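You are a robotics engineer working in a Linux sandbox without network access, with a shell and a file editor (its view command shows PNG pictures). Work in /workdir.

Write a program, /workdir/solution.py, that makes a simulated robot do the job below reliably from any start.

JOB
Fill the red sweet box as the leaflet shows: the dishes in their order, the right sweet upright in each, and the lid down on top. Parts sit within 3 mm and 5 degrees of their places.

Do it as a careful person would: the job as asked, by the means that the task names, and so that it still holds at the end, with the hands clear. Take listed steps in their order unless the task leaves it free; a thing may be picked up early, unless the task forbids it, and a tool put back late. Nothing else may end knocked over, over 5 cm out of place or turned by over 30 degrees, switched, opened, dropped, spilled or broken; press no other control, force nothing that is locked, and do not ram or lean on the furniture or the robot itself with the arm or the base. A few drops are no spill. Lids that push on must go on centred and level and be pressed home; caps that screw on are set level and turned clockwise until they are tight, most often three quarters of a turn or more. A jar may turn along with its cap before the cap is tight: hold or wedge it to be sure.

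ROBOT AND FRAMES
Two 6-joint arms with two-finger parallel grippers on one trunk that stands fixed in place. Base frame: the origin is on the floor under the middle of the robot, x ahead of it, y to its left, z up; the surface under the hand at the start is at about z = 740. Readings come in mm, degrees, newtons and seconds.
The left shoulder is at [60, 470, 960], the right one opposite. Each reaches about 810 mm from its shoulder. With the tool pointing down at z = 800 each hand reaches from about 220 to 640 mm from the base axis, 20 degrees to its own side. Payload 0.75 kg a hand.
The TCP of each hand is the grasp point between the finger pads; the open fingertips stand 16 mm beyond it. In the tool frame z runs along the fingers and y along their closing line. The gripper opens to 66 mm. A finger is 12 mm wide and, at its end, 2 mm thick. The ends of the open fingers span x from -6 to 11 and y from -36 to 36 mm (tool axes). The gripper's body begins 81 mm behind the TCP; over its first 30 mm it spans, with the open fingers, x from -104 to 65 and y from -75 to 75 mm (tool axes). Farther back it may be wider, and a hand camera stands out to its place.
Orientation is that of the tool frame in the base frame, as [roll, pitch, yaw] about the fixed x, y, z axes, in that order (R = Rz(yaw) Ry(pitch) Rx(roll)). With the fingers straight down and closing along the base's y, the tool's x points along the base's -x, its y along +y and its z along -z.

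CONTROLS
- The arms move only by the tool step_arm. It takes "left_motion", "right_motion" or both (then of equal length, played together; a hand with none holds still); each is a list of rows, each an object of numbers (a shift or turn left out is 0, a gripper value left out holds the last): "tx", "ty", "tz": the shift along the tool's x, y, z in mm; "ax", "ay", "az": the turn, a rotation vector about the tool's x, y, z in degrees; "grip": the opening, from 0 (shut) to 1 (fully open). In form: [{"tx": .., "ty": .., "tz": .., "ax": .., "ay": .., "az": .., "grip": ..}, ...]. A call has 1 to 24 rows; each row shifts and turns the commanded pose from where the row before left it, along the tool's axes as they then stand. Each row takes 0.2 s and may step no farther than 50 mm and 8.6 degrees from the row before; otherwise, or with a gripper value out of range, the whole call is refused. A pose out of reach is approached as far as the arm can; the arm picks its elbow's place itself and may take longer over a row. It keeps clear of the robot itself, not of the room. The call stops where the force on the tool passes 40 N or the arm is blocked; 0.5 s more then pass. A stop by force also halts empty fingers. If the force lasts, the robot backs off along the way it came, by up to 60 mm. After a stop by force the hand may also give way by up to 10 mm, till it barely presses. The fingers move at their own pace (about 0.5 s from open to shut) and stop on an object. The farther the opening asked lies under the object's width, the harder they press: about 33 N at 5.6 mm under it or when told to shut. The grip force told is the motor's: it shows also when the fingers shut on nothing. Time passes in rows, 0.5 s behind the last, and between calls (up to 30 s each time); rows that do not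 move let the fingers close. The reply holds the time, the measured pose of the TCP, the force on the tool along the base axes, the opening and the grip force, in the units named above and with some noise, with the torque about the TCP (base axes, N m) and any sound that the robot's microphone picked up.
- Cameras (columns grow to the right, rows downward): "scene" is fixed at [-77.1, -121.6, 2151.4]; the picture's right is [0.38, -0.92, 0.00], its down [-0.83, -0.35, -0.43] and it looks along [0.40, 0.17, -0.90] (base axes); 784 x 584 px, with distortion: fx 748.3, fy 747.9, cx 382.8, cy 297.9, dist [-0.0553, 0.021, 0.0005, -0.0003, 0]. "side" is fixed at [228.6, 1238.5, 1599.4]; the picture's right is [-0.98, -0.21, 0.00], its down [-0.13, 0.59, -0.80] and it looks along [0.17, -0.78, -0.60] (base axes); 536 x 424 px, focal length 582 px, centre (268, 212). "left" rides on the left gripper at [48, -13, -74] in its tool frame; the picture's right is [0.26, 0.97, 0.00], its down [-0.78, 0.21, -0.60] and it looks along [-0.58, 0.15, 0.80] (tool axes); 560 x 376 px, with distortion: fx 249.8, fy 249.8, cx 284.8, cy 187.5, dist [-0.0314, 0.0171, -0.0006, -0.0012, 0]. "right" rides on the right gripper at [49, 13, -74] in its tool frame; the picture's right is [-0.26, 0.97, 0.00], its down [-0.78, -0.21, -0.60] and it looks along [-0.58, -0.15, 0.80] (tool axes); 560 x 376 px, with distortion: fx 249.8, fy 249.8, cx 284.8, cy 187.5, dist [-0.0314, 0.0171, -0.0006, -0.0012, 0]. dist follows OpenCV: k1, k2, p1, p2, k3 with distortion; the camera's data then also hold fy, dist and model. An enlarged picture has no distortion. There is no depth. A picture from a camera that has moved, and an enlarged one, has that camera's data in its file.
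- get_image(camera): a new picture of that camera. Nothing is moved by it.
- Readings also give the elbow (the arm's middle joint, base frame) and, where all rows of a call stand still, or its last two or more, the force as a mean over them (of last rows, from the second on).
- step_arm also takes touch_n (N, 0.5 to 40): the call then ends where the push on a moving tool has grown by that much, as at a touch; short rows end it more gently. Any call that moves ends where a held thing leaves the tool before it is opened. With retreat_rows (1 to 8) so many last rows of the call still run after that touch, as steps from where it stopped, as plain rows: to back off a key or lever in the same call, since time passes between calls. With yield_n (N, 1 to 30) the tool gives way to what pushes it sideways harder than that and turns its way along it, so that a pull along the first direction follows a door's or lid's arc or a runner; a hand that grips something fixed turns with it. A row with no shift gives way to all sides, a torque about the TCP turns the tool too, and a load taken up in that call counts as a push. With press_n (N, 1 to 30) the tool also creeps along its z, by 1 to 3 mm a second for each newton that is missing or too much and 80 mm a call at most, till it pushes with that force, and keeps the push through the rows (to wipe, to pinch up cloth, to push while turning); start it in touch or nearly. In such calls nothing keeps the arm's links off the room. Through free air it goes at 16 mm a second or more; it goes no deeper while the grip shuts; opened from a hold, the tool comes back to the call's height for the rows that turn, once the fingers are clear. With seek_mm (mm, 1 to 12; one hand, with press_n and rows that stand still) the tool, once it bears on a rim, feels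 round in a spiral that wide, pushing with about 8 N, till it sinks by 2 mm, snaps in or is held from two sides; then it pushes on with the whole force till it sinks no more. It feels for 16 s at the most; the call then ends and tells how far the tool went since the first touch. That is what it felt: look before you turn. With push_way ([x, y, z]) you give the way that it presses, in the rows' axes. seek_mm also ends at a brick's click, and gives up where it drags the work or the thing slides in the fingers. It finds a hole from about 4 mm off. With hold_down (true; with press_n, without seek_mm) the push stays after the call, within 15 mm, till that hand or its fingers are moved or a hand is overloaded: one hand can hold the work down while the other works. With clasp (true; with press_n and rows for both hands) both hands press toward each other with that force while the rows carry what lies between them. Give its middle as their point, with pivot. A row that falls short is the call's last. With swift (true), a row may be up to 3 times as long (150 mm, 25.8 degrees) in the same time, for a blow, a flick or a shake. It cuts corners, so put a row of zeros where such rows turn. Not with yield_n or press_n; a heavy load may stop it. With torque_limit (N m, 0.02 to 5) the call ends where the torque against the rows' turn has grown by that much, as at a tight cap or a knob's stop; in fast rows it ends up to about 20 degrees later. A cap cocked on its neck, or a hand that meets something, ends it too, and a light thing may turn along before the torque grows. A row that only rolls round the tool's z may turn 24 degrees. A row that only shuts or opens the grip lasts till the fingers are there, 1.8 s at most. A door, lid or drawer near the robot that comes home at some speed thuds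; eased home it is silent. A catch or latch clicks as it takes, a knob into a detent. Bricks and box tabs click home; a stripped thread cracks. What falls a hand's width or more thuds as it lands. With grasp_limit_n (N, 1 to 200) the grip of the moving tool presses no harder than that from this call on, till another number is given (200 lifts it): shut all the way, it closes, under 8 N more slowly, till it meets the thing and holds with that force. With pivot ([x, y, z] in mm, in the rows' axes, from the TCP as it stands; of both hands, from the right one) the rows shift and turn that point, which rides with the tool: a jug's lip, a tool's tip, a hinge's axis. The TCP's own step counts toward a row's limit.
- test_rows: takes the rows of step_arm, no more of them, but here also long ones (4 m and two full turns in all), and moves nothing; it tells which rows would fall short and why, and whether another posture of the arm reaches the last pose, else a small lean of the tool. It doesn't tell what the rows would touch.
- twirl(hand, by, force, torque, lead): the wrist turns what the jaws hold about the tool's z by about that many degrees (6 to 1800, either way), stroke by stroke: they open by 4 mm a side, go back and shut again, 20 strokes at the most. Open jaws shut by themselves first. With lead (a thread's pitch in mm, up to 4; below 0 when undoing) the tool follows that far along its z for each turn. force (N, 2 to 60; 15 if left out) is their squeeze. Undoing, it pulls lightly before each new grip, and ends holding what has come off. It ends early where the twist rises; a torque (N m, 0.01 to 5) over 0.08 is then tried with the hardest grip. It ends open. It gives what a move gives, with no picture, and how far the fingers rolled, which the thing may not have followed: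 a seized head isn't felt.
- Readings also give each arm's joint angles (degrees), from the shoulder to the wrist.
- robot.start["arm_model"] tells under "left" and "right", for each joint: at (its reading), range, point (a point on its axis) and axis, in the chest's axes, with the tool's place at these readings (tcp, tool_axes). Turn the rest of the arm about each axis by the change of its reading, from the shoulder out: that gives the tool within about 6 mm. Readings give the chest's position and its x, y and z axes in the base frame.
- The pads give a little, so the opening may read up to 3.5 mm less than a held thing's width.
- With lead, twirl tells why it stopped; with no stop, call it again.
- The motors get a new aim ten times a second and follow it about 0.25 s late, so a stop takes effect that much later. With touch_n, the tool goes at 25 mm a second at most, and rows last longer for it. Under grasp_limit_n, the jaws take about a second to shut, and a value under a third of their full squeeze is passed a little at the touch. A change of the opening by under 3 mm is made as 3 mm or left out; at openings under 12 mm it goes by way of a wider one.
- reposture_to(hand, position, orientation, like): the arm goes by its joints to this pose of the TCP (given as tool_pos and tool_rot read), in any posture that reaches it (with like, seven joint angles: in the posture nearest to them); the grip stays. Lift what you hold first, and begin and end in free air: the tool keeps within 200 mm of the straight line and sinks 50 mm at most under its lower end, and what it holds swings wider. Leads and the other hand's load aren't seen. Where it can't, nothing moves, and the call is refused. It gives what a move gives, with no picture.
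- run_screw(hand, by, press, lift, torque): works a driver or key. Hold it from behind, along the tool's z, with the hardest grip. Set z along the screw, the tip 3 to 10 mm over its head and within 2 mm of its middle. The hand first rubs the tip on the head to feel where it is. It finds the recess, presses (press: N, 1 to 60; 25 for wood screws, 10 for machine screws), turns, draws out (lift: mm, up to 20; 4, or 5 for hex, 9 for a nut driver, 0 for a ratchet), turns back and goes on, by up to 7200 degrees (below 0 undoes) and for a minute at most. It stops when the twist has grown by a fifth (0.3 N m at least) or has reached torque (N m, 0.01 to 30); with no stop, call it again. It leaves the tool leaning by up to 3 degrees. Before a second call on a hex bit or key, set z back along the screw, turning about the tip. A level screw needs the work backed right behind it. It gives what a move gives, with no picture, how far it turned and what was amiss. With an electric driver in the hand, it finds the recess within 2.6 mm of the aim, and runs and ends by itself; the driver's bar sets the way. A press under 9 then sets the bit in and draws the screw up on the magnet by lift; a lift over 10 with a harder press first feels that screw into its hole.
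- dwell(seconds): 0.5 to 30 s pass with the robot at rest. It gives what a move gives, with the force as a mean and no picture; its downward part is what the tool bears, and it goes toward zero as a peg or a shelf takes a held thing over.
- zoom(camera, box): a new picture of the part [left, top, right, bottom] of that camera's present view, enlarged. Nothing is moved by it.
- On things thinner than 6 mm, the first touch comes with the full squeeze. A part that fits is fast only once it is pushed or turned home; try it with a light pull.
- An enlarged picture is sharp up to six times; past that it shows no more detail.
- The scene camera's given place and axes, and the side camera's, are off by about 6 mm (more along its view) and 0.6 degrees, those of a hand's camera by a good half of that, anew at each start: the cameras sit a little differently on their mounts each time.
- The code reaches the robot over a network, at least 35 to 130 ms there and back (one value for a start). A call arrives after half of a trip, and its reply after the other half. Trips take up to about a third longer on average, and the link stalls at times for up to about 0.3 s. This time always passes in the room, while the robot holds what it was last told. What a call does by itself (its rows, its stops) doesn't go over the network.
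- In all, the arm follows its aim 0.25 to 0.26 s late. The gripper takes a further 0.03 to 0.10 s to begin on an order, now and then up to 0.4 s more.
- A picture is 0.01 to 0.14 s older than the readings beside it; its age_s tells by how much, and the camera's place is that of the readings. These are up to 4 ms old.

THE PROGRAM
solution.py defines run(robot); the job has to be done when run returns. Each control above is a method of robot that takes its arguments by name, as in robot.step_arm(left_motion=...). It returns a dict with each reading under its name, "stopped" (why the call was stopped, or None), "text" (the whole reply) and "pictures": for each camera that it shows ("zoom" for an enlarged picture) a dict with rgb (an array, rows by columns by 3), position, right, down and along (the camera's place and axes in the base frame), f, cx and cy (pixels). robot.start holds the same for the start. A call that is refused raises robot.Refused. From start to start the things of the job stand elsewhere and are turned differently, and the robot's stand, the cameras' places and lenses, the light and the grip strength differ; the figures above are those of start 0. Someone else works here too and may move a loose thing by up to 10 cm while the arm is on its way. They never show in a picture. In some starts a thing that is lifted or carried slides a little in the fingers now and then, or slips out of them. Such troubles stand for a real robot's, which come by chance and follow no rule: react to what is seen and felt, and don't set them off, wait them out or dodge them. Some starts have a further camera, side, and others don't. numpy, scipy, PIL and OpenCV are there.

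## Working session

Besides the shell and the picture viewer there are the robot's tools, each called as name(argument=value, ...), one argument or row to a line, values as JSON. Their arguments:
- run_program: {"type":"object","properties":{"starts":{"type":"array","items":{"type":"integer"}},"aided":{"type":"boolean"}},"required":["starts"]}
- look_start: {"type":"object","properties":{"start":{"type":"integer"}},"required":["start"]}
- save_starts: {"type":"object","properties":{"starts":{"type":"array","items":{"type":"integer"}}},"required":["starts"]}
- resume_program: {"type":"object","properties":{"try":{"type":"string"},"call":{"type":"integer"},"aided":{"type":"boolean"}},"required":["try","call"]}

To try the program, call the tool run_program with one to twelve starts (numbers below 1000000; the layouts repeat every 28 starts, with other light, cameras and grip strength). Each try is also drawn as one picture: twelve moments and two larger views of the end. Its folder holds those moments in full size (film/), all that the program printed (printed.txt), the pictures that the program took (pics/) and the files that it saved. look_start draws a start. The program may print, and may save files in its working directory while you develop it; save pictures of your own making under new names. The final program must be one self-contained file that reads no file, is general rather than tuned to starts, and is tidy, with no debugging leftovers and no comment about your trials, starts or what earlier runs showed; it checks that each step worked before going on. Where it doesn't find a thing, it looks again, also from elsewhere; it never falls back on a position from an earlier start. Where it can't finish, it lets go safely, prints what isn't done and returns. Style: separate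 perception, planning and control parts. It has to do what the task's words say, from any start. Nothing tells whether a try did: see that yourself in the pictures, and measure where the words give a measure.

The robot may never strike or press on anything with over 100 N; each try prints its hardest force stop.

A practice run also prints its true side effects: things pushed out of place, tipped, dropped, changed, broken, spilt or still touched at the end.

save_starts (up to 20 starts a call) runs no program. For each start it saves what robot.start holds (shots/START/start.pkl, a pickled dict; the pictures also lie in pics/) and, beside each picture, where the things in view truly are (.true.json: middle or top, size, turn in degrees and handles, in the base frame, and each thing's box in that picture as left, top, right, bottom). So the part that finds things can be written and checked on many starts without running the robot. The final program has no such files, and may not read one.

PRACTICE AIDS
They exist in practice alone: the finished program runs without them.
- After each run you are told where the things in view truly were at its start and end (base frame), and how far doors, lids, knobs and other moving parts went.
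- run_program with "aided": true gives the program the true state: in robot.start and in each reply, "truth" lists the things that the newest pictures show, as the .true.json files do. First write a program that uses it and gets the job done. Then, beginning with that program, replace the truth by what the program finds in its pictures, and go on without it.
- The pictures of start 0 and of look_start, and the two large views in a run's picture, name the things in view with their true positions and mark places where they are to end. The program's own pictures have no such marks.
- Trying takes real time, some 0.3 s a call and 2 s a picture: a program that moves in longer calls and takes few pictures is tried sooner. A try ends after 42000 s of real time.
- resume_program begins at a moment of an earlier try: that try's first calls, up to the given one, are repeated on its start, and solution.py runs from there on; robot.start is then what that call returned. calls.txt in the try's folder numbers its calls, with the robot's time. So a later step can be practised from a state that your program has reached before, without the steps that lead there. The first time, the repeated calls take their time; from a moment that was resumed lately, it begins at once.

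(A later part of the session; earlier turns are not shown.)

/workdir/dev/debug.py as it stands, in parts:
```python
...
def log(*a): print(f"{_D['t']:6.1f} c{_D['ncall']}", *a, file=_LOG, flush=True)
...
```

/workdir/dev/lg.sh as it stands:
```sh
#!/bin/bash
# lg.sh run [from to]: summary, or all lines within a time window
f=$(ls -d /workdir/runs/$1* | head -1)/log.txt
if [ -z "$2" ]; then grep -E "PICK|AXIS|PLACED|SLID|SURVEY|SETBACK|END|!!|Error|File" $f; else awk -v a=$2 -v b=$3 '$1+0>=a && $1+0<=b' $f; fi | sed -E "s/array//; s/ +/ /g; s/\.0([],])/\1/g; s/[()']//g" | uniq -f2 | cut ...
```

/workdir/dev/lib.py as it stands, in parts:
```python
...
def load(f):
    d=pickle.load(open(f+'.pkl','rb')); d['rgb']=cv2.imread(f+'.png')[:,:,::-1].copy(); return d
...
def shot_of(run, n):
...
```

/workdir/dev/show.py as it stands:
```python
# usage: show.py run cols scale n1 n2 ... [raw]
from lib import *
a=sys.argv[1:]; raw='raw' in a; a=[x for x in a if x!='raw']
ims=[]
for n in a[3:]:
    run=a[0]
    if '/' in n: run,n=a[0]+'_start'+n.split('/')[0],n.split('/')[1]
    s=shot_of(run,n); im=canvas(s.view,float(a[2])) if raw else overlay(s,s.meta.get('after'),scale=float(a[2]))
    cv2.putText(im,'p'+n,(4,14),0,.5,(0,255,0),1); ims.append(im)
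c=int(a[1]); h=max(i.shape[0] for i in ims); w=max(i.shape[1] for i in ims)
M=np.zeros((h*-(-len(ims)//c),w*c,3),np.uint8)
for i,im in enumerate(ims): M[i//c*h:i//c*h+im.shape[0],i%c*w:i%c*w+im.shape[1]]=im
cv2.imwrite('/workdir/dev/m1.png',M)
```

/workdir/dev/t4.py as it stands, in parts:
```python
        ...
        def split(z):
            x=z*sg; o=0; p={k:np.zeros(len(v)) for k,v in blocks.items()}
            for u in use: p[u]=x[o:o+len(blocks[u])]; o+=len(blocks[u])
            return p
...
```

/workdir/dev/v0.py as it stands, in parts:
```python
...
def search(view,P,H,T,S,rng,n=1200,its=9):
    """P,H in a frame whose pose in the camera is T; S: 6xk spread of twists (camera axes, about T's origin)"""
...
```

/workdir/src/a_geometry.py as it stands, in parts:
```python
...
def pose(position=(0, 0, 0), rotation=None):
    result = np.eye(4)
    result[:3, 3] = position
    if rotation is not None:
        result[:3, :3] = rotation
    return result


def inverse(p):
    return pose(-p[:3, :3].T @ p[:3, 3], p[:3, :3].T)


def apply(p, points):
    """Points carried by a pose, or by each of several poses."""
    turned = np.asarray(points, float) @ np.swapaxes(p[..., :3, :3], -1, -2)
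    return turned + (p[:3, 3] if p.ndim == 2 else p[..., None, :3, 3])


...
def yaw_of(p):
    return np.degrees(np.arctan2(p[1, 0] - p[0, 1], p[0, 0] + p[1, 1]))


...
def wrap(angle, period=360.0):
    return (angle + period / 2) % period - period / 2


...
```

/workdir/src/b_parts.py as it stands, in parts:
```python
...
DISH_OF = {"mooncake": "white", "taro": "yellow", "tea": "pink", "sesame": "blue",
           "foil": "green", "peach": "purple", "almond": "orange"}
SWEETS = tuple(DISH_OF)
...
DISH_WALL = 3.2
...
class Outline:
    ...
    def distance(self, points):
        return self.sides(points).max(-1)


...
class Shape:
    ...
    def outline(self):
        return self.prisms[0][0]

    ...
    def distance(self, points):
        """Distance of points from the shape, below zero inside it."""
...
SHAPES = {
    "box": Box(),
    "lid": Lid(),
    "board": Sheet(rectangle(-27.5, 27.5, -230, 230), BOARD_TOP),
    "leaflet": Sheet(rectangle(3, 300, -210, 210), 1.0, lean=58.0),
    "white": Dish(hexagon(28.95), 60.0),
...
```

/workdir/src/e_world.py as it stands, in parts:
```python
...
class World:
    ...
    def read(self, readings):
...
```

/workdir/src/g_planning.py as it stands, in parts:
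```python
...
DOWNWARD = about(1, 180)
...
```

```bash
cd /workdir/dev && python show.py 013_start5 2 1.4 243 245 246 247 raw
```

```text
(no output)
```

View /workdir/dev/m1.png

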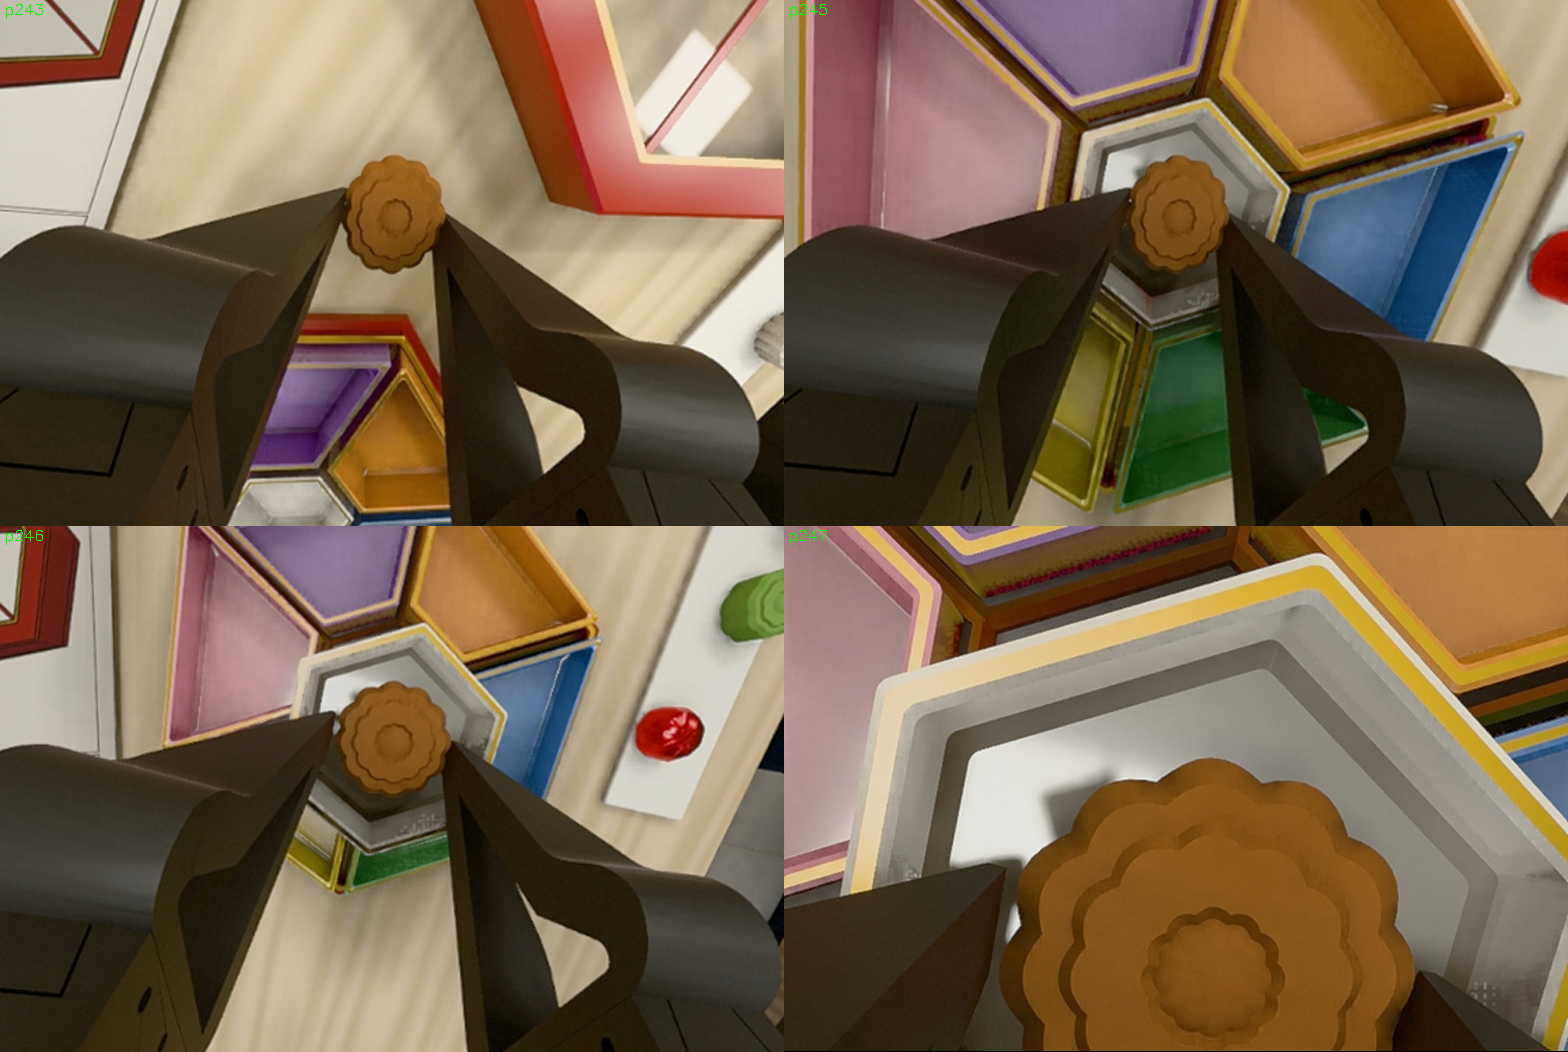

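```bash
cd /workdir && for s in 0 3 5 7 14 19; do echo "== $s"; grep -E "PICK|grip|PLACED|SETBACK|AXIS" runs/013_start$s/log.txt | awk '/AXIS|PICK mooncake/{f=1} f' | grep -v "grip 0 {}" | sed -E "s/array//; s/ +/ /g; s/\.0([],])/\1/g; s/[()']//g; s/\{grasp_limit_n: /{/" | uniq -f2 | cut -c1-150 | head -$([ $s = 19 -o $s = 7 ] && echo 75 || echo 12); done
```

```text
== 0
 417.4 c309 AXIS mooncake rest 35.3 up 35.3 toppled 32.1 best 0 -> 0 TRUE 0
 417.4 c309 PICK lid right tilt 15 cost 15.6 to [ 536. -408.] at [ 604.6 -234.3 740.9] lean 0 TRUE [599, -239, 770] 0
 428.7 c316 grip 0 {200.0} -> 23.0 33.3
 433.2 c319 SETBACK the right arm stopped in row 6 right hand: the held thing left the tool; the commanded pose is now the measured one
 441.0 c324 PICK mooncake right tilt 46 cost 13.0 to [362. 12.] at [661.6 -64.5 749.5] lean 0 TRUE [657, -70, 749] 0
 457.3 c332 grip 0 {3.0} -> 31.5 2.1
 467.5 c339 grip 37.2 {200} -> 37.3 0.1
 471.0 c342 PLACED mooncake [-1.3 -0.7 -0.1 0.4 -0.1 -0. ]
 476.3 c345 PICK mooncake left tilt 0 cost 1.4 to box at [360.7 11.3 755.4] lean 0 TRUE [357, 8, 755] 0
 487.7 c353 grip 0 {3.0} -> 31.1 8.3
 499.3 c363 grip 37.2 {200} -> 36.8 0.0
 502.7 c367 PLACED mooncake [ 1.1, -0. , -0.2, 1.6, -0. ], TRUE r=1.4 a=-21.0 foot=[749, 768] tilt=0 yaw=10
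== 3
 434.2 c318 AXIS mooncake rest 30.7 up 30.7 toppled 25.9 best 20 -> 21 TRUE 20
 434.2 c318 PICK mooncake left tilt 20 cost 5.2 to box at [428.2 -23.5 754.7] lean 21 TRUE [432, -25, 755] 20
 458.4 c331 grip 0 {3.0} -> 32.2 1.5
 471.3 c343 grip 37.2 {200} -> 34.4 0.0
 474.7 c347 SETBACK mooncake is not where it was
 551.0 c419 SETBACK mooncake is nowhere to be seen
 626.8 c491 SETBACK white is nowhere to be seen
== 5
 342.8 c374 AXIS mooncake rest 39.7 up 39.7 toppled 32.4 best 0 -> 0 TRUE 0
 342.8 c374 PICK mooncake left tilt 20 cost 4.3 to box at [574.7 68.4 749.5] lean 0 TRUE [576, 67, 749] 0
 363.4 c385 grip 0 {3.0} -> 27.9 6.6
 375.8 c396 grip 37.2 {200} -> 35.1 0.1
 379.3 c400 SETBACK mooncake is not where it was
 419.0 c438 SETBACK white is not where it was
 505.0 c538 SETBACK there is no way to move white
== 7
 438.7 c441 AXIS mooncake rest 39.5 up 39.5 toppled 30.1 best 18 -> 13 TRUE 13
 438.7 c441 PICK mooncake right tilt 20 cost 6.3 to [380. 54.] at [ 451.9 -178.5 753. ] lean 13 TRUE [456, -177, 753] 13
 455.2 c448 grip 0 {3.0} -> 31.7 1.2
 464.5 c455 grip 37.2 {200} -> 37.6 0.1
 467.9 c458 PLACED mooncake [ 1.1 -0.4 -0. 0.1 0.5 -0. ]
 472.5 c477 PICK mooncake left tilt 0 cost 1.3 to box at [380.7 53.6 755.2] lean 2 TRUE [385, 55, 755] 0
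 486.8 c485 grip 0 {3.0} -> 31.1 10.9
 497.8 c494 grip 37.2 {200} -> 37.6 0.1
 501.1 c498 PLACED mooncake [-0.6, 2.3, -0.4, 1.1, -0. ], TRUE r=2.2 a=28.4 foot=[749, 768] tilt=0 yaw=-3
 501.1 c498 PICK mooncake left tilt 0 cost 3.9 to box at [498.8 218.9 758.2] lean 1 TRUE [503, 220, 758] 0
 511.6 c508 grip 0 {3.0} -> 30.1 5.4
 519.8 c519 grip 37.2 {200} -> 37.4 0.0
 523.2 c523 PLACED mooncake [ 0.4, 0.3, -0.3, 1.3, -0. ], TRUE r=0.0 a=-30.0 foot=[749, 768] tilt=0 yaw=-4
 544.6 c551 AXIS taro rest 41.2 up 41.2 toppled 29.4 best 0 -> 0 TRUE 0
 544.6 c551 PICK taro right tilt 20 cost 6.0 to [386. 54.] at [ 630.6 -372.3 749. ] lean 0 TRUE [634, -370, 749] 0
 554.8 c557 grip 0 {3.0} -> 28.4 7.0
 566.1 c564 grip 35.2 {200} -> 35.5 0.1
 569.5 c567 PLACED taro [ 1.9 -0.1 -0. 0.6 -0. 0. ]
 574.1 c586 PICK taro left tilt 0 cost 0.9 to box at [387.5 53.9 754.7] lean 2 TRUE [391, 56, 755] 0
 586.6 c592 grip 0 {3.0} -> 25.9 9.3
 598.6 c603 grip 35.2 {200} -> 34.9 0.0
 602.0 c607 PLACED taro [-0.6, -0.4, -0.6, 1.3, -0. ], TRUE r=61.7 a=0.1 foot=[749, 767] tilt=0 yaw=-5
 623.5 c635 AXIS tea rest 40.3 up 40.3 toppled 28.1 best 12 -> 16 TRUE 15
 623.5 c635 PICK tea left tilt 28 cost 5.1 to box at [436.9 -53.1 752.9] lean 16 TRUE [441, -51, 753] 15
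 638.0 c642 SETBACK tea is not where it was
 667.3 c672 AXIS tea rest 41.9 up 41.9 toppled 29.3 best 0 -> 0 TRUE 0
 667.3 c672 PICK tea left tilt 28 cost 4.9 to box at [521.3 -10.2 749. ] lean 0 TRUE [525, -8, 749] 0
 684.8 c680 grip 0 {3.0} -> 26.3 1.4
 697.0 c691 grip 35.4 {200} -> 34.9 0.1
 700.3 c695 PLACED tea [ 0.3, -0. , -0.8, 1.9, -0. ], TRUE r=62.2 a=-0.4 foot=[749, 767] tilt=0 yaw=11
 721.8 c724 AXIS sesame rest 33.1 up 34.5 toppled 46.4 best 131 -> 127 TRUE 0
 744.1 c753 PICK sesame right tilt -82 cost 13.0 to [ 524. -348.] at [ 401.9 -380.3 751.4] lean 127 TRUE [405, -378, 753] 0
 761.7 c764 grip 0 {3.0} -> 25.0 5.8
 772.9 c771 grip 33.8 {200} -> 33.7 0.0
 776.3 c774 PLACED sesame [ 1.3 0.4 -3.7 -17.9 -38.9 38.7]
 798.1 c802 AXIS sesame rest 26.9 up 27.8 toppled 37.5 best 116 -> 121 TRUE 84
 798.1 c802 PICK sesame right tilt 81 cost 12.3 to [ 524. -348.] at [ 526.1 -346.5 751.3] lean 121 TRUE [528, -342, 755] 84
 809.4 c810 grip 0 {3.0} -> 27.2 9.4
 809.4 c811 SETBACK the right wrist is at the end of its range
 823.9 c820 grip 33.8 {200} -> 34.0 0.0
 827.5 c823 PLACED sesame [ 2.2 -1. 0. 0. 0. 0. ]
 848.6 c851 AXIS sesame rest 31.9 up 32.2 toppled 37.1 best 112 -> 113 TRUE 168
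 848.6 c851 PICK sesame right tilt -88 cost 13.6 to [ 524. -348.] at [ 539.2 -409.6 751.3] lean 113 TRUE [543, -406, 753] 168
 869.1 c866 grip 0 {3.0} -> 26.8 7.5
 879.8 c873 grip 33.8 {200} -> 33.8 0.0
 883.2 c876 PLACED sesame [ 3.9 -5.8 -2.4 -24.4 -41.7 27.6]
 904.9 c904 AXIS sesame rest 32.5 up 34.1 toppled 40.7 best 119 -> 121 TRUE 156
 904.9 c904 PICK sesame right tilt 81 cost 11.5 to [ 524. -348.] at [ 528.4 -354.6 753.8] lean 121 TRUE [533, -352, 753] 156
 919.3 c912 grip 0 {3.0} -> 25.2 8.1
 919.3 c913 SETBACK the right wrist is at the end of its range
 933.0 c922 grip 33.8 {200} -> 34.0 0.0
 936.3 c925 PLACED sesame [ 8. 14.5 0.8 0. 0. 0. ]
 958.9 c954 AXIS sesame rest 34.0 up 35.2 toppled 45.3 best 167 -> 167 TRUE 168
 958.9 c954 PICK sesame right tilt 43 cost 22.9 to [ 524. -348.] at [ 543.8 -394.8 754. ] lean 167 TRUE [548, -391, 753] 168
 977.5 c970 grip 0 {3.0} -> 26.6 6.7
 988.3 c977 grip 33.8 {200} -> 33.8 0.0
 991.7 c980 PLACED sesame [ -0.6 -0.3 -3.6 82.7 -40.8 -17.5]
1014.2 c1009 AXIS sesame rest 31.6 up 32.2 toppled 46.5 best 122 -> 122 TRUE 120
1014.2 c1009 PICK sesame right tilt 78 cost 14.7 to [ 524. -348.] at [ 544.4 -322.6 754. ] lean 122 TRUE [548, -320, 754] 120
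1026.4 c1016 grip 0 {3.0} -> 24.8 9.9
1039.0 c1024 grip 33.8 {200} -> 34.4 0.0
1042.4 c1027 PLACED sesame [ 1.4 0.3 -3.7 48. 48. 108.3]
1065.7 c1056 SETBACK sesame is not where it was
1092.8 c1084 AXIS sesame rest 25.2 up 26.3 toppled 37.8 best 137 -> 136 TRUE 111
1092.8 c1084 PICK sesame right tilt 64 cost 17.2 to [ 524. -348.] at [ 539.4 -300. 751.3] lean 136 TRUE [544, -298, 754] 111
1108.5 c1093 grip 0 {3.0} -> 26.5 6.6
1118.6 c1100 grip 33.8 {200} -> 34.0 0.0
1122.0 c1103 PLACED sesame [-0.8 9.8 -3.2 70.7 -5.4 18.5]
1146.0 c1132 AXIS sesame rest 34.3 up 35.8 toppled 41.7 best 117 -> 118 TRUE 156
1146.0 c1132 PICK sesame right tilt 88 cost 12.3 to [ 524. -348.] at [ 523.5 -339.4 754. ] lean 118 TRUE [528, -337, 753] 156
1160.2 c1139 grip 0 {3.0} -> 26.8 1.5
1170.8 c1146 grip 33.8 {200} -> 33.8 0.1
1174.2 c1149 PLACED sesame [-0.9 4.8 -3.7 42.4 -6.9 11. ]
1196.2 c1178 AXIS sesame rest 31.5 up 32.1 toppled 43.8 best 116 -> 116 TRUE 132
1196.2 c1178 PICK sesame right tilt -76 cost 12.1 to [ 506. -294.] at [ 523.2 -343.9 751.3] lean 116 TRUE [528, -339, 754] 132
== 14
 328.5 c256 AXIS mooncake rest 37.1 up 39.6 toppled 30.4 best 0 -> 0 TRUE 0
 328.5 c256 PICK mooncake left tilt 20 cost 5.1 to box at [ 322.3 -134.2 755.5] lean 0 TRUE [324, -137, 755] 0
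 346.0 c263 grip 0 {3.0} -> 30.1 6.9
 357.8 c273 grip 37.2 {200} -> 34.3 0.1
 361.1 c277 SETBACK mooncake is not where it was
 433.5 c350 SETBACK mooncake is nowhere to be seen
 447.2 c359 SETBACK white is not where it was
 501.3 c415 SETBACK there is no way to move white
== 19
 447.4 c474 AXIS mooncake rest 41.9 up 41.9 toppled 34.7 best 0 -> 0 TRUE 0
 447.4 c474 PICK mooncake right tilt 0 cost 6.2 to [344. -36.] at [ 309.2 -220.4 749.5] lean 0 TRUE [310, -219, 749] 0
 459.3 c480 grip 0 {3.0} -> 31.5 0.7
 468.4 c487 grip 37.2 {200} -> 37.1 0.1
 471.8 c490 PLACED mooncake [-0.2 -1.3 0. -0.4 -1. -0. ]
 475.6 c509 PICK mooncake left tilt 0 cost 2.0 to box at [343.9 -37.4 755.5] lean 2 TRUE [344, -36, 755] 0
 492.1 c516 grip 0 {3.0} -> 31.5 1.3
 501.9 c524 grip 37.2 {200} -> 36.8 0.1
 505.3 c528 PLACED mooncake [ 0. , -2.2, -0.3, 1. , -0. ], TRUE r=2.2 a=-7.4 foot=[749, 768] tilt=0 yaw=8
 505.3 c528 PICK mooncake left tilt 0 cost 4.0 to box at [476.3 164.4 758.2] lean 1 TRUE [475, 166, 758] 0
 517.6 c539 grip 0 {3.0} -> 29.4 7.1
 528.7 c553 grip 37.2 {200} -> 36.8 0.1
 532.1 c557 PLACED mooncake [-1.4, -2.2, -0.3, 0.8, 0. ], TRUE r=3.0 a=26.0 foot=[749, 768] tilt=0 yaw=8
 532.1 c557 PICK mooncake left tilt 0 cost 3.4 to box at [474.7 163.8 758.2] lean 1 TRUE [474, 165, 758] 0
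 543.7 c567 grip 0 {3.0} -> 29.4 6.2
 554.2 c580 grip 37.2 {200} -> 36.8 0.1
 557.6 c584 PLACED mooncake [-1.1, -2.3, -0.3, 0.8, -0. ], TRUE r=2.0 a=26.0 foot=[749, 768] tilt=0 yaw=8
 557.6 c584 PICK mooncake left tilt 0 cost 4.0 to box at [474.9 164. 758.2] lean 1 TRUE [474, 166, 758] 0
 568.6 c594 grip 0 {3.0} -> 29.0 11.1
 575.8 c603 grip 37.2 {200} -> 37.1 0.2
 579.3 c607 PLACED mooncake [-0.7, -0.2, -0.2, 1. , 0. ], TRUE r=1.0 a=26.0 foot=[749, 768] tilt=0 yaw=8
 604.9 c636 AXIS taro rest 42.2 up 42.2 toppled 29.1 best 0 -> 0 TRUE 0
 604.9 c636 PICK taro right tilt 0 cost 5.4 to [344. -36.] at [ 475.5 -468.7 749. ] lean 0 TRUE [475, -467, 749] 0
 617.2 c645 grip 0 {3.0} -> 29.7 1.5
 628.8 c652 grip 35.2 {200} -> 35.3 0.1
 632.2 c655 PLACED taro [ 0.3 -0.2 0. 0.5 1. -0. ]
 635.3 c674 PICK taro left tilt 10 cost 1.4 to box at [344. -36. 754.8] lean 2 TRUE [344, -35, 755] 0
 651.5 c680 grip 0 {3.0} -> 26.2 7.2
 669.2 c697 grip 35.2 {200} -> 35.0 0.1
 672.6 c701 PLACED taro [-2.1, -0.1, -0.2, 0.7, -0. ], TRUE r=60.4 a=1.6 foot=[749, 767] tilt=0 yaw=19
 672.6 c701 PICK taro left tilt 20 cost 1.7 to box at [500.3 221.5 757.6] lean 1 TRUE [499, 223, 758] 0
 682.1 c708 grip 0 {3.0} -> 25.9 9.1
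 685.8 c713 grip 35.2 {200} -> 34.6 0.0
 689.2 c717 PLACED taro [ 0.4, 0.3, -0.1, 1.4, 0. ], TRUE r=62.2 a=0.3 foot=[749, 767] tilt=0 yaw=20
 711.5 c745 AXIS tea rest 42.5 up 42.6 toppled 31.3 best 0 -> 0 TRUE 0
 711.5 c745 PICK tea left tilt -10 cost 2.1 to box at [292. -75.8 749. ] lean 0 TRUE [292, -74, 749] 0
 728.1 c755 grip 0 {3.0} -> 28.0 2.7
 740.0 c764 grip 35.4 {200} -> 35.7 0.0
 743.5 c768 PLACED tea [-1.6, 0.6, -0.3, 1.1, -0. ], TRUE r=61.1 a=-1.2 foot=[749, 767] tilt=0 yaw=14
 743.5 c768 PICK tea left tilt -10 cost 3.2 to box at [536.3 170.1 757.6] lean 1 TRUE [535, 171, 758] 0
 754.6 c778 grip 0 {3.0} -> 27.6 0.6
 762.2 c787 grip 35.4 {200} -> 35.0 0.0
 765.6 c791 PLACED tea [-0.1, 0.8, -0.3, 1. , 0. ], TRUE r=62.2 a=0.6 foot=[749, 767] tilt=0 yaw=6
 786.5 c819 AXIS sesame rest 24.6 up 25.8 toppled 40.3 best 104 -> 104 TRUE 102
 786.5 c819 PICK sesame right tilt 64 cost 8.6 to [ 518. -360.] at [ 442.3 -112.5 756.3] lean 104 TRUE [441, -111, 755] 102
 798.4 c826 grip 0 {3.0} -> 24.1 8.9
 811.6 c834 grip 33.8 {200} -> 33.9 0.1
 815.0 c837 PLACED sesame [ -2.3 -4.7 -2.6 17.2 15.1 111.3]
 821.7 c857 PICK sesame right tilt 0 cost 5.4 to [332. -36.] at [ 516. -364.3 751. ] lean 0 TRUE [516, -363, 753] 0
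 837.7 c864 grip 0 {3.0} -> 27.3 9.3
 849.0 c871 grip 33.8 {200} -> 33.6 0.1
 852.5 c874 PLACED sesame [ 1.5 -0.6 0.1 0. 0. 0. ]
 855.8 c893 PICK sesame left tilt 10 cost 1.4 to box at [333.6 -36.8 757.4] lean 0 TRUE [333, -36, 759] 0
 870.8 c899 grip 0 {3.0} -> 25.5 0.4
 882.2 c909 grip 33.8 {200} -> 33.9 0.1
 885.6 c913 PLACED sesame [ 1.1, -1.1, -0.4, 0.2, -0. ], TRUE r=60.1 a=-0.2 foot=[749, 775] tilt=0 yaw=11
 885.6 c913 PICK sesame left tilt 20 cost 2.0 to box at [414.9 161.9 760.1] lean 0 TRUE [414, 163, 762] 0
 894.2 c920 grip 0 {3.0} -> 26.9 8.0
 898.3 c926 grip 33.8 {200} -> 33.6 0.1
 901.9 c930 PLACED sesame [ 0.1, 0.3, -0.3, 0.2, 0. ], TRUE r=62.1 a=-0.3 foot=[749, 775] tilt=0 yaw=10
 924.2 c958 AXIS foil rest 32.7 up 34.0 toppled 38.8 best 180 -> 176 TRUE 0
 924.2 c958 PICK foil left tilt 44 cost 23.1 to [500. 498.] at [329.6 87.6 753.9] lean 176 TRUE [329, 88, 756] 0
 937.1 c964 grip 0 {3.0} -> 29.4 4.0
 948.7 c971 grip 33.5 {200} -> 33.2 0.1
 952.3 c975 SETBACK foil is not where it was
 979.2 c1004 AXIS foil rest 27.1 up 28.0 toppled 33.9 best 134 -> 135 TRUE 180
 979.2 c1004 PICK foil left tilt -85 cost 15.5 to [500. 498.] at [496.1 471.5 747.7] lean 135 TRUE [494, 470, 750] 180
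 995.5 c1014 grip 0 {3.0} -> 29.4 4.4
1006.6 c1021 grip 33.5 {200} -> 33.2 0.1
1010.1 c1024 PLACED foil [ 0.9 2.5 -5.9 48.9 -27.3 -26. ]
1035.3 c1053 AXIS foil rest 7.0 up 7.6 toppled 24.6 best 83 -> 84 TRUE 90
1035.3 c1053 PICK foil left tilt -44 cost 4.7 to [500. 498.] at [500.9 496.2 752.6] lean 84 TRUE [499, 497, 755] 90
1053.1 c1064 grip 0 {3.0} -> 29.7 4.2
1061.0 c1067 SETBACK the left arm stopped in row 3 left hand: the held thing left the tool; the commanded pose is now the measured one
1091.3 c1098 AXIS foil rest 34.3 up 35.3 toppled 40.7 best 144 -> 150 TRUE 0
```

```bash
cd /workdir/dev && cat > t24.py <<'EOF'
from lib import *
import re
# for each sweet release in the box: slope of the outer finger face at which it would touch the dish's rim
for st in (0,3,5,7,14,19):
    run=f'013_start{st}'; L=open(f'/workdir/runs/{run}/log.txt').read().split('\n'); last=None
    for i,l in enumerate(L):
        m=re.search(r' p(\d+) ([lr]) ',l)
        if m: last=(m.group(1),m.group(2))
        m=re.search(r'PICK (\w+) \w+ tilt (-?\d+) .* to (box)?',l)
        if m: name,tilt,tobox=m.groups()
        m=re.search(r"grip ([\d.]+) \{'grasp_limit_n': 200\} -> ([\d.]+)",l)
        if m and name in SWEETS and tobox and float(m.group(1))>20:
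            s=shot_of(run,last[0]); A=s.meta['after']; d=DISH_OF[name]
            if d not in A: continue
            T=inverse(A[d])@A[s.hand]; op=float(m.group(2)); out=[]
            for slope in (0.38,0.45,0.5,0.55,0.6,0.7):
                gaps=[]
                for side in (-1,1):
                    P=np.array([(x0+(x1-x0)*u,side*(op/2+1.4+slope*dd),16-dd) for dd in np.arange(0,25,.25) for x0,x1 in [(-1.8-.34*dd,8.3+.2*dd)] for u in np.linspace(0,1,7)])
                    P=apply(T,P); P=P[P[:,2]<25.4]
                    gaps.append((-SHAPES[d].outline.distance(P)-DISH_WALL).min() if len(P) else 9)
                out.append(sum(gaps))
            print(st,name,tilt,m.group(1),op,'tip z',round(apply(T,(3.2,0,16))[2],1),'yaw',round(wrap(yaw_of(T@pose(rotation=DOWNWARD)),60)),np.array(out))
EOF
python t24.py
```

```text
0 mooncake 0 37.2 36.8 tip z 16.2 yaw 0 [ 4.86  3.58  2.67  1.76  0.85 -0.98]
0 taro 0 35.2 35.4 tip z 13.2 yaw 0 [8.81 7.51 6.58 5.66 4.73 2.88]
0 tea 0 35.4 35.9 tip z 15.8 yaw 0 [ 5.78  4.43  3.47  2.5   1.55 -0.38]
0 sesame 10 33.8 33.4 tip z 12.8 yaw 7 [7.51 6.24 5.33 4.42 3.52 1.7 ]
0 sesame 0 33.8 34.3 tip z 12.2 yaw 0 [7.72 6.35 5.37 4.39 3.41 1.44]
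0 sesame 20 35.5 35.6 tip z 13.7 yaw 30 [5.61 4.43 3.58 2.74 1.9  0.21]
0 foil 20 33.7 33.6 tip z 10.4 yaw 22 [ 7.2   5.55  4.42  3.3   2.17 -0.08]
0 foil 0 33.5 33.4 tip z 9.1 yaw 0 [ 7.13  5.44  4.23  3.02  1.81 -0.62]
0 peach 10 35.6 35.6 tip z 14.4 yaw -8 [7.91 6.82 5.96 5.17 4.38 2.81]
0 almond 35 35.4 35.0 tip z 17.7 yaw 15 [8.93 8.3  7.72 6.74 5.76 3.8 ]
0 mooncake 0 37.2 36.8 tip z 17.6 yaw 0 [ 5.34  4.14  3.27  2.41  1.55 -0.18]
3 mooncake 20 37.2 34.4 tip z 17.3 yaw 0 [ 4.8   3.05  1.8   0.55 -0.7  -3.2 ]
5 mooncake 20 37.2 35.1 tip z 17.7 yaw 0 [ 4.57  2.91  1.72  0.54 -0.65 -3.03]
7 mooncake 0 37.2 37.6 tip z 16.1 yaw 0 [ 4.06  2.76  1.84  0.91 -0.01 -1.86]
7 mooncake 0 37.2 37.4 tip z 17.0 yaw 0 [ 4.93  3.76  2.92  2.09  1.25 -0.43]
7 taro 0 35.2 34.9 tip z 13.7 yaw 0 [8.94 7.73 6.86 5.99 5.13 3.39]
7 tea 28 35.4 34.9 tip z 19.1 yaw 0 [ 5.55  3.98  2.85  1.73  0.6  -1.65]
14 mooncake 20 37.2 34.3 tip z 15.9 yaw 0 [ 4.14  2.25  0.9  -0.45 -1.8  -4.5 ]
19 mooncake 0 37.2 36.8 tip z 17.2 yaw 0 [5.81 4.69 3.89 3.09 2.29 0.69]
19 mooncake 0 37.2 36.8 tip z 15.0 yaw 0 [ 3.54  2.    0.9  -0.2  -1.3  -3.5 ]
19 mooncake 0 37.2 36.8 tip z 14.9 yaw 0 [ 3.63  2.11  1.02 -0.06 -1.15 -3.33]
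19 mooncake 0 37.2 37.1 tip z 15.9 yaw 0 [ 4.47  3.16  2.22  1.28  0.35 -1.53]
19 taro 10 35.2 35.0 tip z 15.5 yaw -8 [9.67 8.69 7.99 7.29 6.59 5.17]
19 taro 20 35.2 34.6 tip z 16.4 yaw 30 [9.56 8.7  8.08 7.46 6.84 5.61]
19 tea -10 35.4 35.7 tip z 13.5 yaw -8 [7.5  6.34 5.51 4.68 3.85 2.19]
19 tea -10 35.4 35.0 tip z 17.6 yaw -7 [11.99 11.26 10.75 10.23  9.71  8.66]
19 sesame 10 33.8 33.9 tip z 12.6 yaw 30 [ 5.33  3.94  2.94  1.94  0.95 -1.04]
19 sesame 20 33.8 33.6 tip z 14.3 yaw 30 [9.53 8.42 7.63 6.84 6.05 4.47]
19 foil 0 33.5 33.2 tip z 9.4 yaw 0 [ 5.9   4.23  3.05  1.86  0.67 -1.71]
19 peach 0 35.6 35.3 tip z 12.8 yaw 0 [ 4.12  2.37  1.12 -0.13 -1.23 -3.7 ]
19 almond 0 35.4 35.0 tip z 9.9 yaw 0 [ 5.33  3.71  2.55  1.39  0.23 -2.09]
```

```bash
cd /workdir && for s in 0 7 19; do grep -B7 "AXIS \(sesame\|foil\|peach\)" runs/013_start$s/log.txt | grep -E "AXIS|p[0-9]+ [lr] [a-z]+[0-9]+$" | awk '{printf "%s ", ($3=="AXIS")? $4" "$6" "$8" "$10" best "$12" TRUE "$NF"\n" : $3}'; done; grep -B7 "AXIS sesame" runs/013_start7/log.txt | head -8; python - <<'EOF'
import pickle
d=pickle.load(open('/workdir/runs/013_start7/p500.pkl','rb')); print(d['truth']['sesame'])
EOF
```

```text
p209 p211 p213 sesame 31.1 34.1 46.6 best 126 TRUE 0
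 p232 p233 p234 p236 sesame 25.6 26.6 38.9 best 112 TRUE 72
 sesame 2.9 7.3 9.6 best 104 TRUE 180
 p293 p295 p297 foil 29.2 30.4 34.7 best 136 TRUE 24
 p318 p320 p321 p322 foil 7.7 9.0 28.4 best 96 TRUE 90
 p347 p349 p351 peach 36.6 36.9 37.4 best 142 TRUE 18
 p436 p438 p439 p440 sesame 33.1 34.5 46.4 best 131 TRUE 0
 p489 p491 p493 sesame 26.9 27.8 37.5 best 116 TRUE 84
 p518 p519 p520 p521 p523 sesame 31.9 32.2 37.1 best 112 TRUE 168
 p548 p550 p552 sesame 32.5 34.1 40.7 best 119 TRUE 156
 p578 p579 p580 p581 p582 sesame 34.0 35.2 45.3 best 167 TRUE 168
 p607 p609 p611 sesame 31.6 32.2 46.5 best 122 TRUE 120
 p660 p662 p664 sesame 25.2 26.3 37.8 best 137 TRUE 111
 p689 p691 p693 sesame 34.3 35.8 41.7 best 117 TRUE 156
 p718 p720 p722 sesame 31.5 32.1 43.8 best 116 TRUE 132
 p747 p749 p751 sesame 29.8 32.4 42.0 best 101 TRUE 133
 p471 p473 p475 sesame 24.6 25.8 40.3 best 104 TRUE 102
 p554 p556 p558 foil 32.7 34.0 38.8 best 180 TRUE 0
 p583 p584 p585 p586 p588 foil 27.1 28.0 33.9 best 134 TRUE 180
 p612 p613 p614 p615 p617 foil 7.0 7.6 24.6 best 83 TRUE 90
 p639 p640 p641 p642 p644 foil 34.3 35.3 40.7 best 144 TRUE 0
 p668 p669 p670 p671 p673 foil 33.5 34.3 40.4 best 148 TRUE 0
 p698 p699 p700 p701 p703 foil 34.8 35.8 40.7 best 155 TRUE 180
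 p727 p728 p729 p730 p732 foil 3.5 4.5 27.6 best 93 TRUE 90
 p781 p785 peach 37.1 37.5 37.4 best 34 TRUE 0
  707.0 c715 SURVEY p434 missing []
 713.2 c717     p435 r board81 sesame58 almond30
 713.2 c718     p436 r sesame87
 717.5 c720     p437 r lid83 board59 sesame67 almond34
 717.5 c721     p438 r sesame84
 721.8 c723     p439 r sesame55
 721.8 c724     p440 r sesame84
 721.8 c724 AXIS sesame rest 33.1 up 34.5 toppled 46.4 best 131 -> 127 TRUE 0
{'name': 'sesame ball', 'centre': [543.0, -406.0, 753.0], 'size': [30.0, 30.0, 26.0], 'yaw': 140.0, 'tilt': 168, 'foot_top_z': [737.0, 770.0]}
```

```bash
cd /workdir/dev && python crop.py 013 6 260 7/436:sesame 7/438:sesame 7/440:sesame 7/489:sesame 7/491:sesame 7/493:sesame 7/519:sesame 7/521:sesame 7/523:sesame 7/607:sesame 7/609:sesame 7/611:sesame 19/554:foil 19/556:foil 19/558:foil 19/584:foil 19/586:foil 19/588:foil 19/613:foil 19/615:foil 19/617:foil 0/347:peach 0/349:peach 0/351:peach raw
```

```text
(no output)
```

View /workdir/dev/m1.png

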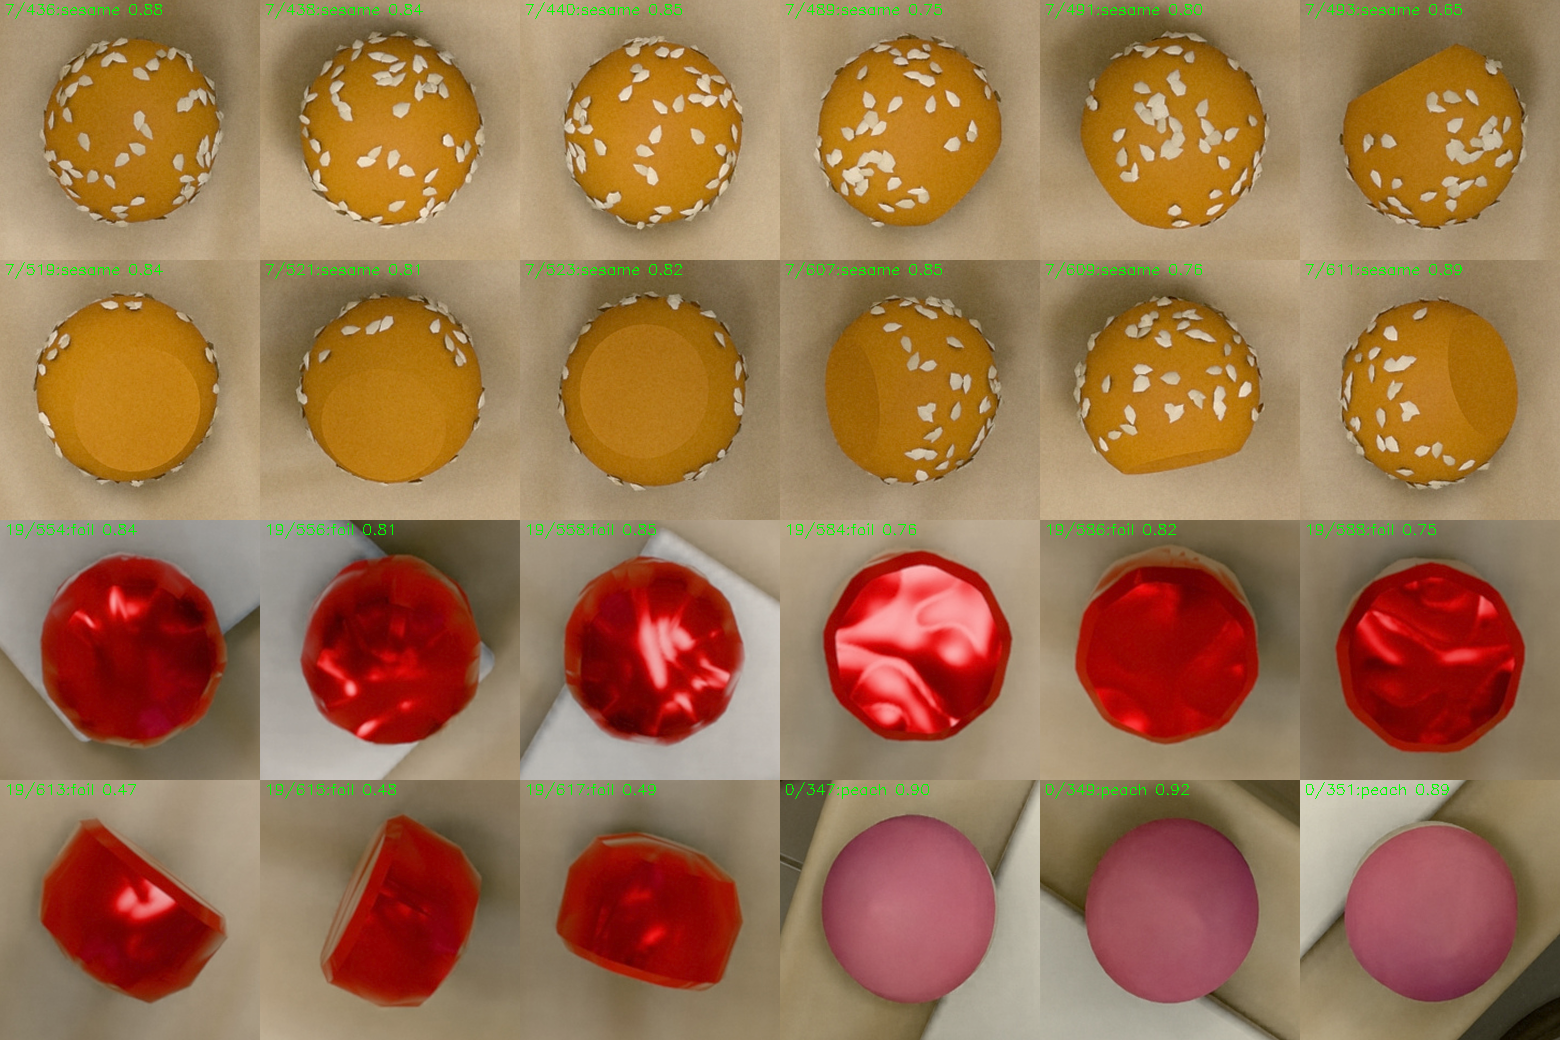

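```bash
cd /workdir && dev/lg.sh 013_start0 417 441 | cut -c1-170; dev/lg.sh 013_start0 | awk '$1>600' | grep -v SURVEY| cut -c1-150 | head -60
```

```text
 417.4 c308 p147 r lid83 board80 mooncake63
 417.4 c309 p148 r mooncake64
 417.4 c309 AXIS mooncake rest 35.3 up 35.3 toppled 32.1 best 0 -> 0 TRUE 0
 417.4 c309 PICK lid right tilt 15 cost 15.6 to [ 536. -408.] at [ 604.6 -234.3 740.9] lean 0 TRUE [599, -239, 770] 0
 422.9 c311 p149 r lid79 board70 almond47 taro53
 424.9 c312 line z 86.3 miss [ 3.4 1.9 6.9 0.3 -1.1 0. ] F [-3.4, -1.6, -0.4]
 425.9 c313 line z 86.3 miss [ 1.6 1.4 1.8 0.2 -0.6 0. ] F [0.9, 0, 1.3]
 425.9 c314 p150 r lid79
 427.7 c315 line z 61.6 miss [ 0.1 0.6 0.6 0.4 -0.1 -0.2] F [-3.9, -1.6, 1.1]
 428.7 c316 grip 0 {grasp_limit_n: 200.0} -> 23.0 33.3
 430.7 c317 line z 113.4 miss [-2.3 -1.1 -8.2 -0.5 0.7 0.3] F [1.5, 1, -3.2]
 430.7 c318 p151 r lid80
 430.7 c318 held lid vs plan [-0.3 -0.2 0.6 0. -0.2 -0.1] open 23.0
 433.2 c319 !! stopped in row 6 right hand: the held thing left the tool; the commanded pose is now the measured one
 433.2 c319 SETBACK the right arm stopped in row 6 right hand: the held thing left the tool; the commanded pose is now the measured one
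 434.1 c320 grip 0 {} -> 0.0 23.6
 441.0 c324 PICK mooncake right tilt 46 cost 13.0 to [362. 12.] at [661.6 -64.5 749.5] lean 0 TRUE [657, -70, 749] 0
 621.9 c459 PLACED tea [-0.3, -0.2, -0.3, 1.5, -0. ], TRUE r=62.3 a=-0.5 foot=[749, 767] tilt=0 yaw=-10
 643.5 c472 AXIS sesame rest 31.1 up 34.1 toppled 46.6 best 126 -> 126 TRUE 0
 666.3 c485 PICK sesame right tilt 54 cost 20.1 to [ 488. -252.] at [419.1 -13. 750.8] lean 126 TRUE [417, -18, 753] 0
 702.5 c504 !! stops so far: 1, the hardest at 40 N | stopped in row 5 right hand: the force on the tool passed its limit at 40 N the readings are fro
 702.5 c504 SETBACK the right arm stopped in row 5 right hand: the force on the tool passed its limit at 40 N the readings are from after the stop; th
 703.3 c505 !! stops so far: 1, the hardest at 40 N
 716.9 c516 PLACED sesame [-0. 2.8 0. 0. 0. 0. ]
 722.6 c517 !! stops so far: 1, the hardest at 40 N
 738.3 c529 AXIS sesame rest 25.6 up 26.6 toppled 38.9 best 112 -> 113 TRUE 72
 738.3 c529 PICK sesame right tilt -68 cost 9.8 to [ 506. -300.] at [ 534.2 -403.3 751.3] lean 113 TRUE [525, -408, 755] 72
 742.1 c530 !! stops so far: 1, the hardest at 40 N
 756.8 c544 !! stops so far: 2, the hardest at 44 N | stopped in row 5 right hand: the force on the tool passed its limit at 44 N the readings are fro
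 756.8 c544 SETBACK the right arm stopped in row 5 right hand: the force on the tool passed its limit at 44 N the readings are from after the stop; th
 758.4 c545 !! stops so far: 2, the hardest at 44 N
 762.5 c548 PICK sesame right tilt 73 cost 9.8 to [ 524. -348.] at [ 535. -403.9 752.7] lean 113 TRUE [525, -408, 755] 72
 768.2 c549 !! stops so far: 2, the hardest at 44 N
 781.4 c562 !! stops so far: 3, the hardest at 44 N | stopped in row 6 right hand: the force on the tool passed its limit at 40 N the readings are fro
 781.4 c562 SETBACK the right arm stopped in row 6 right hand: the force on the tool passed its limit at 40 N the readings are from after the stop; th
 783.0 c563 !! stops so far: 3, the hardest at 44 N
 787.6 c566 PICK sesame right tilt -68 cost 10.0 to [ 506. -300.] at [ 534.5 -403.5 753.8] lean 113 TRUE [525, -408, 755] 72
 792.6 c567 !! stops so far: 3, the hardest at 44 N
 807.7 c581 !! stops so far: 4, the hardest at 44 N | stopped in row 6 right hand: the force on the tool passed its limit at 42 N the readings are fro
 807.7 c581 SETBACK the right arm stopped in row 6 right hand: the force on the tool passed its limit at 42 N the readings are from after the stop; th
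 809.3 c582 !! stops so far: 4, the hardest at 44 N
 813.4 c585 PICK sesame right tilt 73 cost 10.1 to [ 524. -348.] at [ 534.4 -403.5 753.9] lean 113 TRUE [525, -408, 755] 72
 819.4 c586 !! stops so far: 4, the hardest at 44 N
 832.5 c599 !! stops so far: 5, the hardest at 44 N | stopped in row 6 right hand: the force on the tool passed its limit at 40 N the readings are fro
 832.5 c599 SETBACK the right arm stopped in row 6 right hand: the force on the tool passed its limit at 40 N the readings are from after the stop; th
 834.1 c600 !! stops so far: 5, the hardest at 44 N
 838.8 c603 PICK sesame right tilt -68 cost 10.3 to [ 506. -300.] at [ 534.3 -403.4 754.1] lean 113 TRUE [525, -408, 755] 72
 843.8 c604 !! stops so far: 5, the hardest at 44 N
 851.8 c611 !! stops so far: 6, the hardest at 44 N | stopped in row 2 right hand: the force on the tool passed its limit at 40 N the readings are fro
 851.8 c611 SETBACK the right arm stopped in row 2 right hand: the force on the tool passed its limit at 40 N the readings are from after the stop; th
 853.6 c612 !! stops so far: 6, the hardest at 44 N
 857.5 c615 PICK sesame right tilt 73 cost 10.5 to [ 524. -348.] at [ 534.3 -403.3 754.2] lean 113 TRUE [525, -408, 755] 72
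 863.3 c616 !! stops so far: 6, the hardest at 44 N
 875.2 c626 !! stops so far: 6, the hardest at 44 N | stopped in row 6 right hand: the held thing left the tool; the commanded pose is now the measure
 875.2 c626 SETBACK the right arm stopped in row 6 right hand: the held thing left the tool; the commanded pose is now the measured one
 876.1 c627 !! stops so far: 6, the hardest at 44 N
 891.7 c647 !! stops so far: 6, the hardest at 44 N
 901.0 c655 AXIS sesame rest 2.9 up 7.3 toppled 9.6 best 104 -> 0 TRUE 180
 901.0 c655 PICK sesame left tilt 10 cost 5.6 to box at [494.9 192.7 760. ] lean 0 TRUE [504, -421, 753] 180
 908.6 c656 !! stops so far: 6, the hardest at 44 N
 940.8 c688 PLACED sesame [-0.2, -0.8, -0.2, 0.1, 0. ], TRUE r=609.2 a=25.3 foot=[740, 766] tilt=180 yaw=-10
 945.1 c689 !! stops so far: 6, the hardest at 44 N
 957.9 c700 AXIS foil rest 29.2 up 30.4 toppled 34.7 best 136 -> 142 TRUE 24
 957.9 c700 PICK foil left tilt -63 cost 18.9 to [536. 408.] at [332.3 74.5 753.9] lean 142 TRUE [329, 72, 754] 24
 962.8 c701 !! stops so far: 6, the hardest at 44 N
 993.2 c726 PLACED foil [ 3. -6.6 -5.1 -62.1 -48.1 38.4]
 993.2 c726 PICK sesame left tilt 0 cost 1.5 to box at [426.7 187.9 760.1] lean 0 TRUE [504, -421, 753] 180
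 998.8 c727 !! stops so far: 6, the hardest at 44 N
1016.7 c741 PLACED sesame [ 1.5, -0.9, -0. , 0.1, -0. ], TRUE r=609.2 a=25.3 foot=[740, 766] tilt=180 yaw=-10
1016.7 c741 PICK sesame left tilt 20 cost 2.6 to box at [431.7 186.4 760.2] lean 0 TRUE [504, -421, 753] 180
1023.4 c742 !! stops so far: 6, the hardest at 44 N
1036.4 c756 PLACED sesame [ 0.1, 0.1, -0. , 0.1, 0. ], TRUE r=609.2 a=25.3 foot=[740, 766] tilt=180 yaw=-10
1040.3 c757 !! stops so far: 6, the hardest at 44 N
1054.1 c768 AXIS foil rest 7.7 up 9.0 toppled 28.4 best 96 -> 96 TRUE 90
1054.1 c768 PICK foil left tilt -51 cost 6.5 to [536. 408.] at [537.5 407.4 754.1] lean 96 TRUE [536, 404, 755] 90
1057.9 c769 !! stops so far: 6, the hardest at 44 N
1063.8 c775 SETBACK the left wrist is at the end of its range
```

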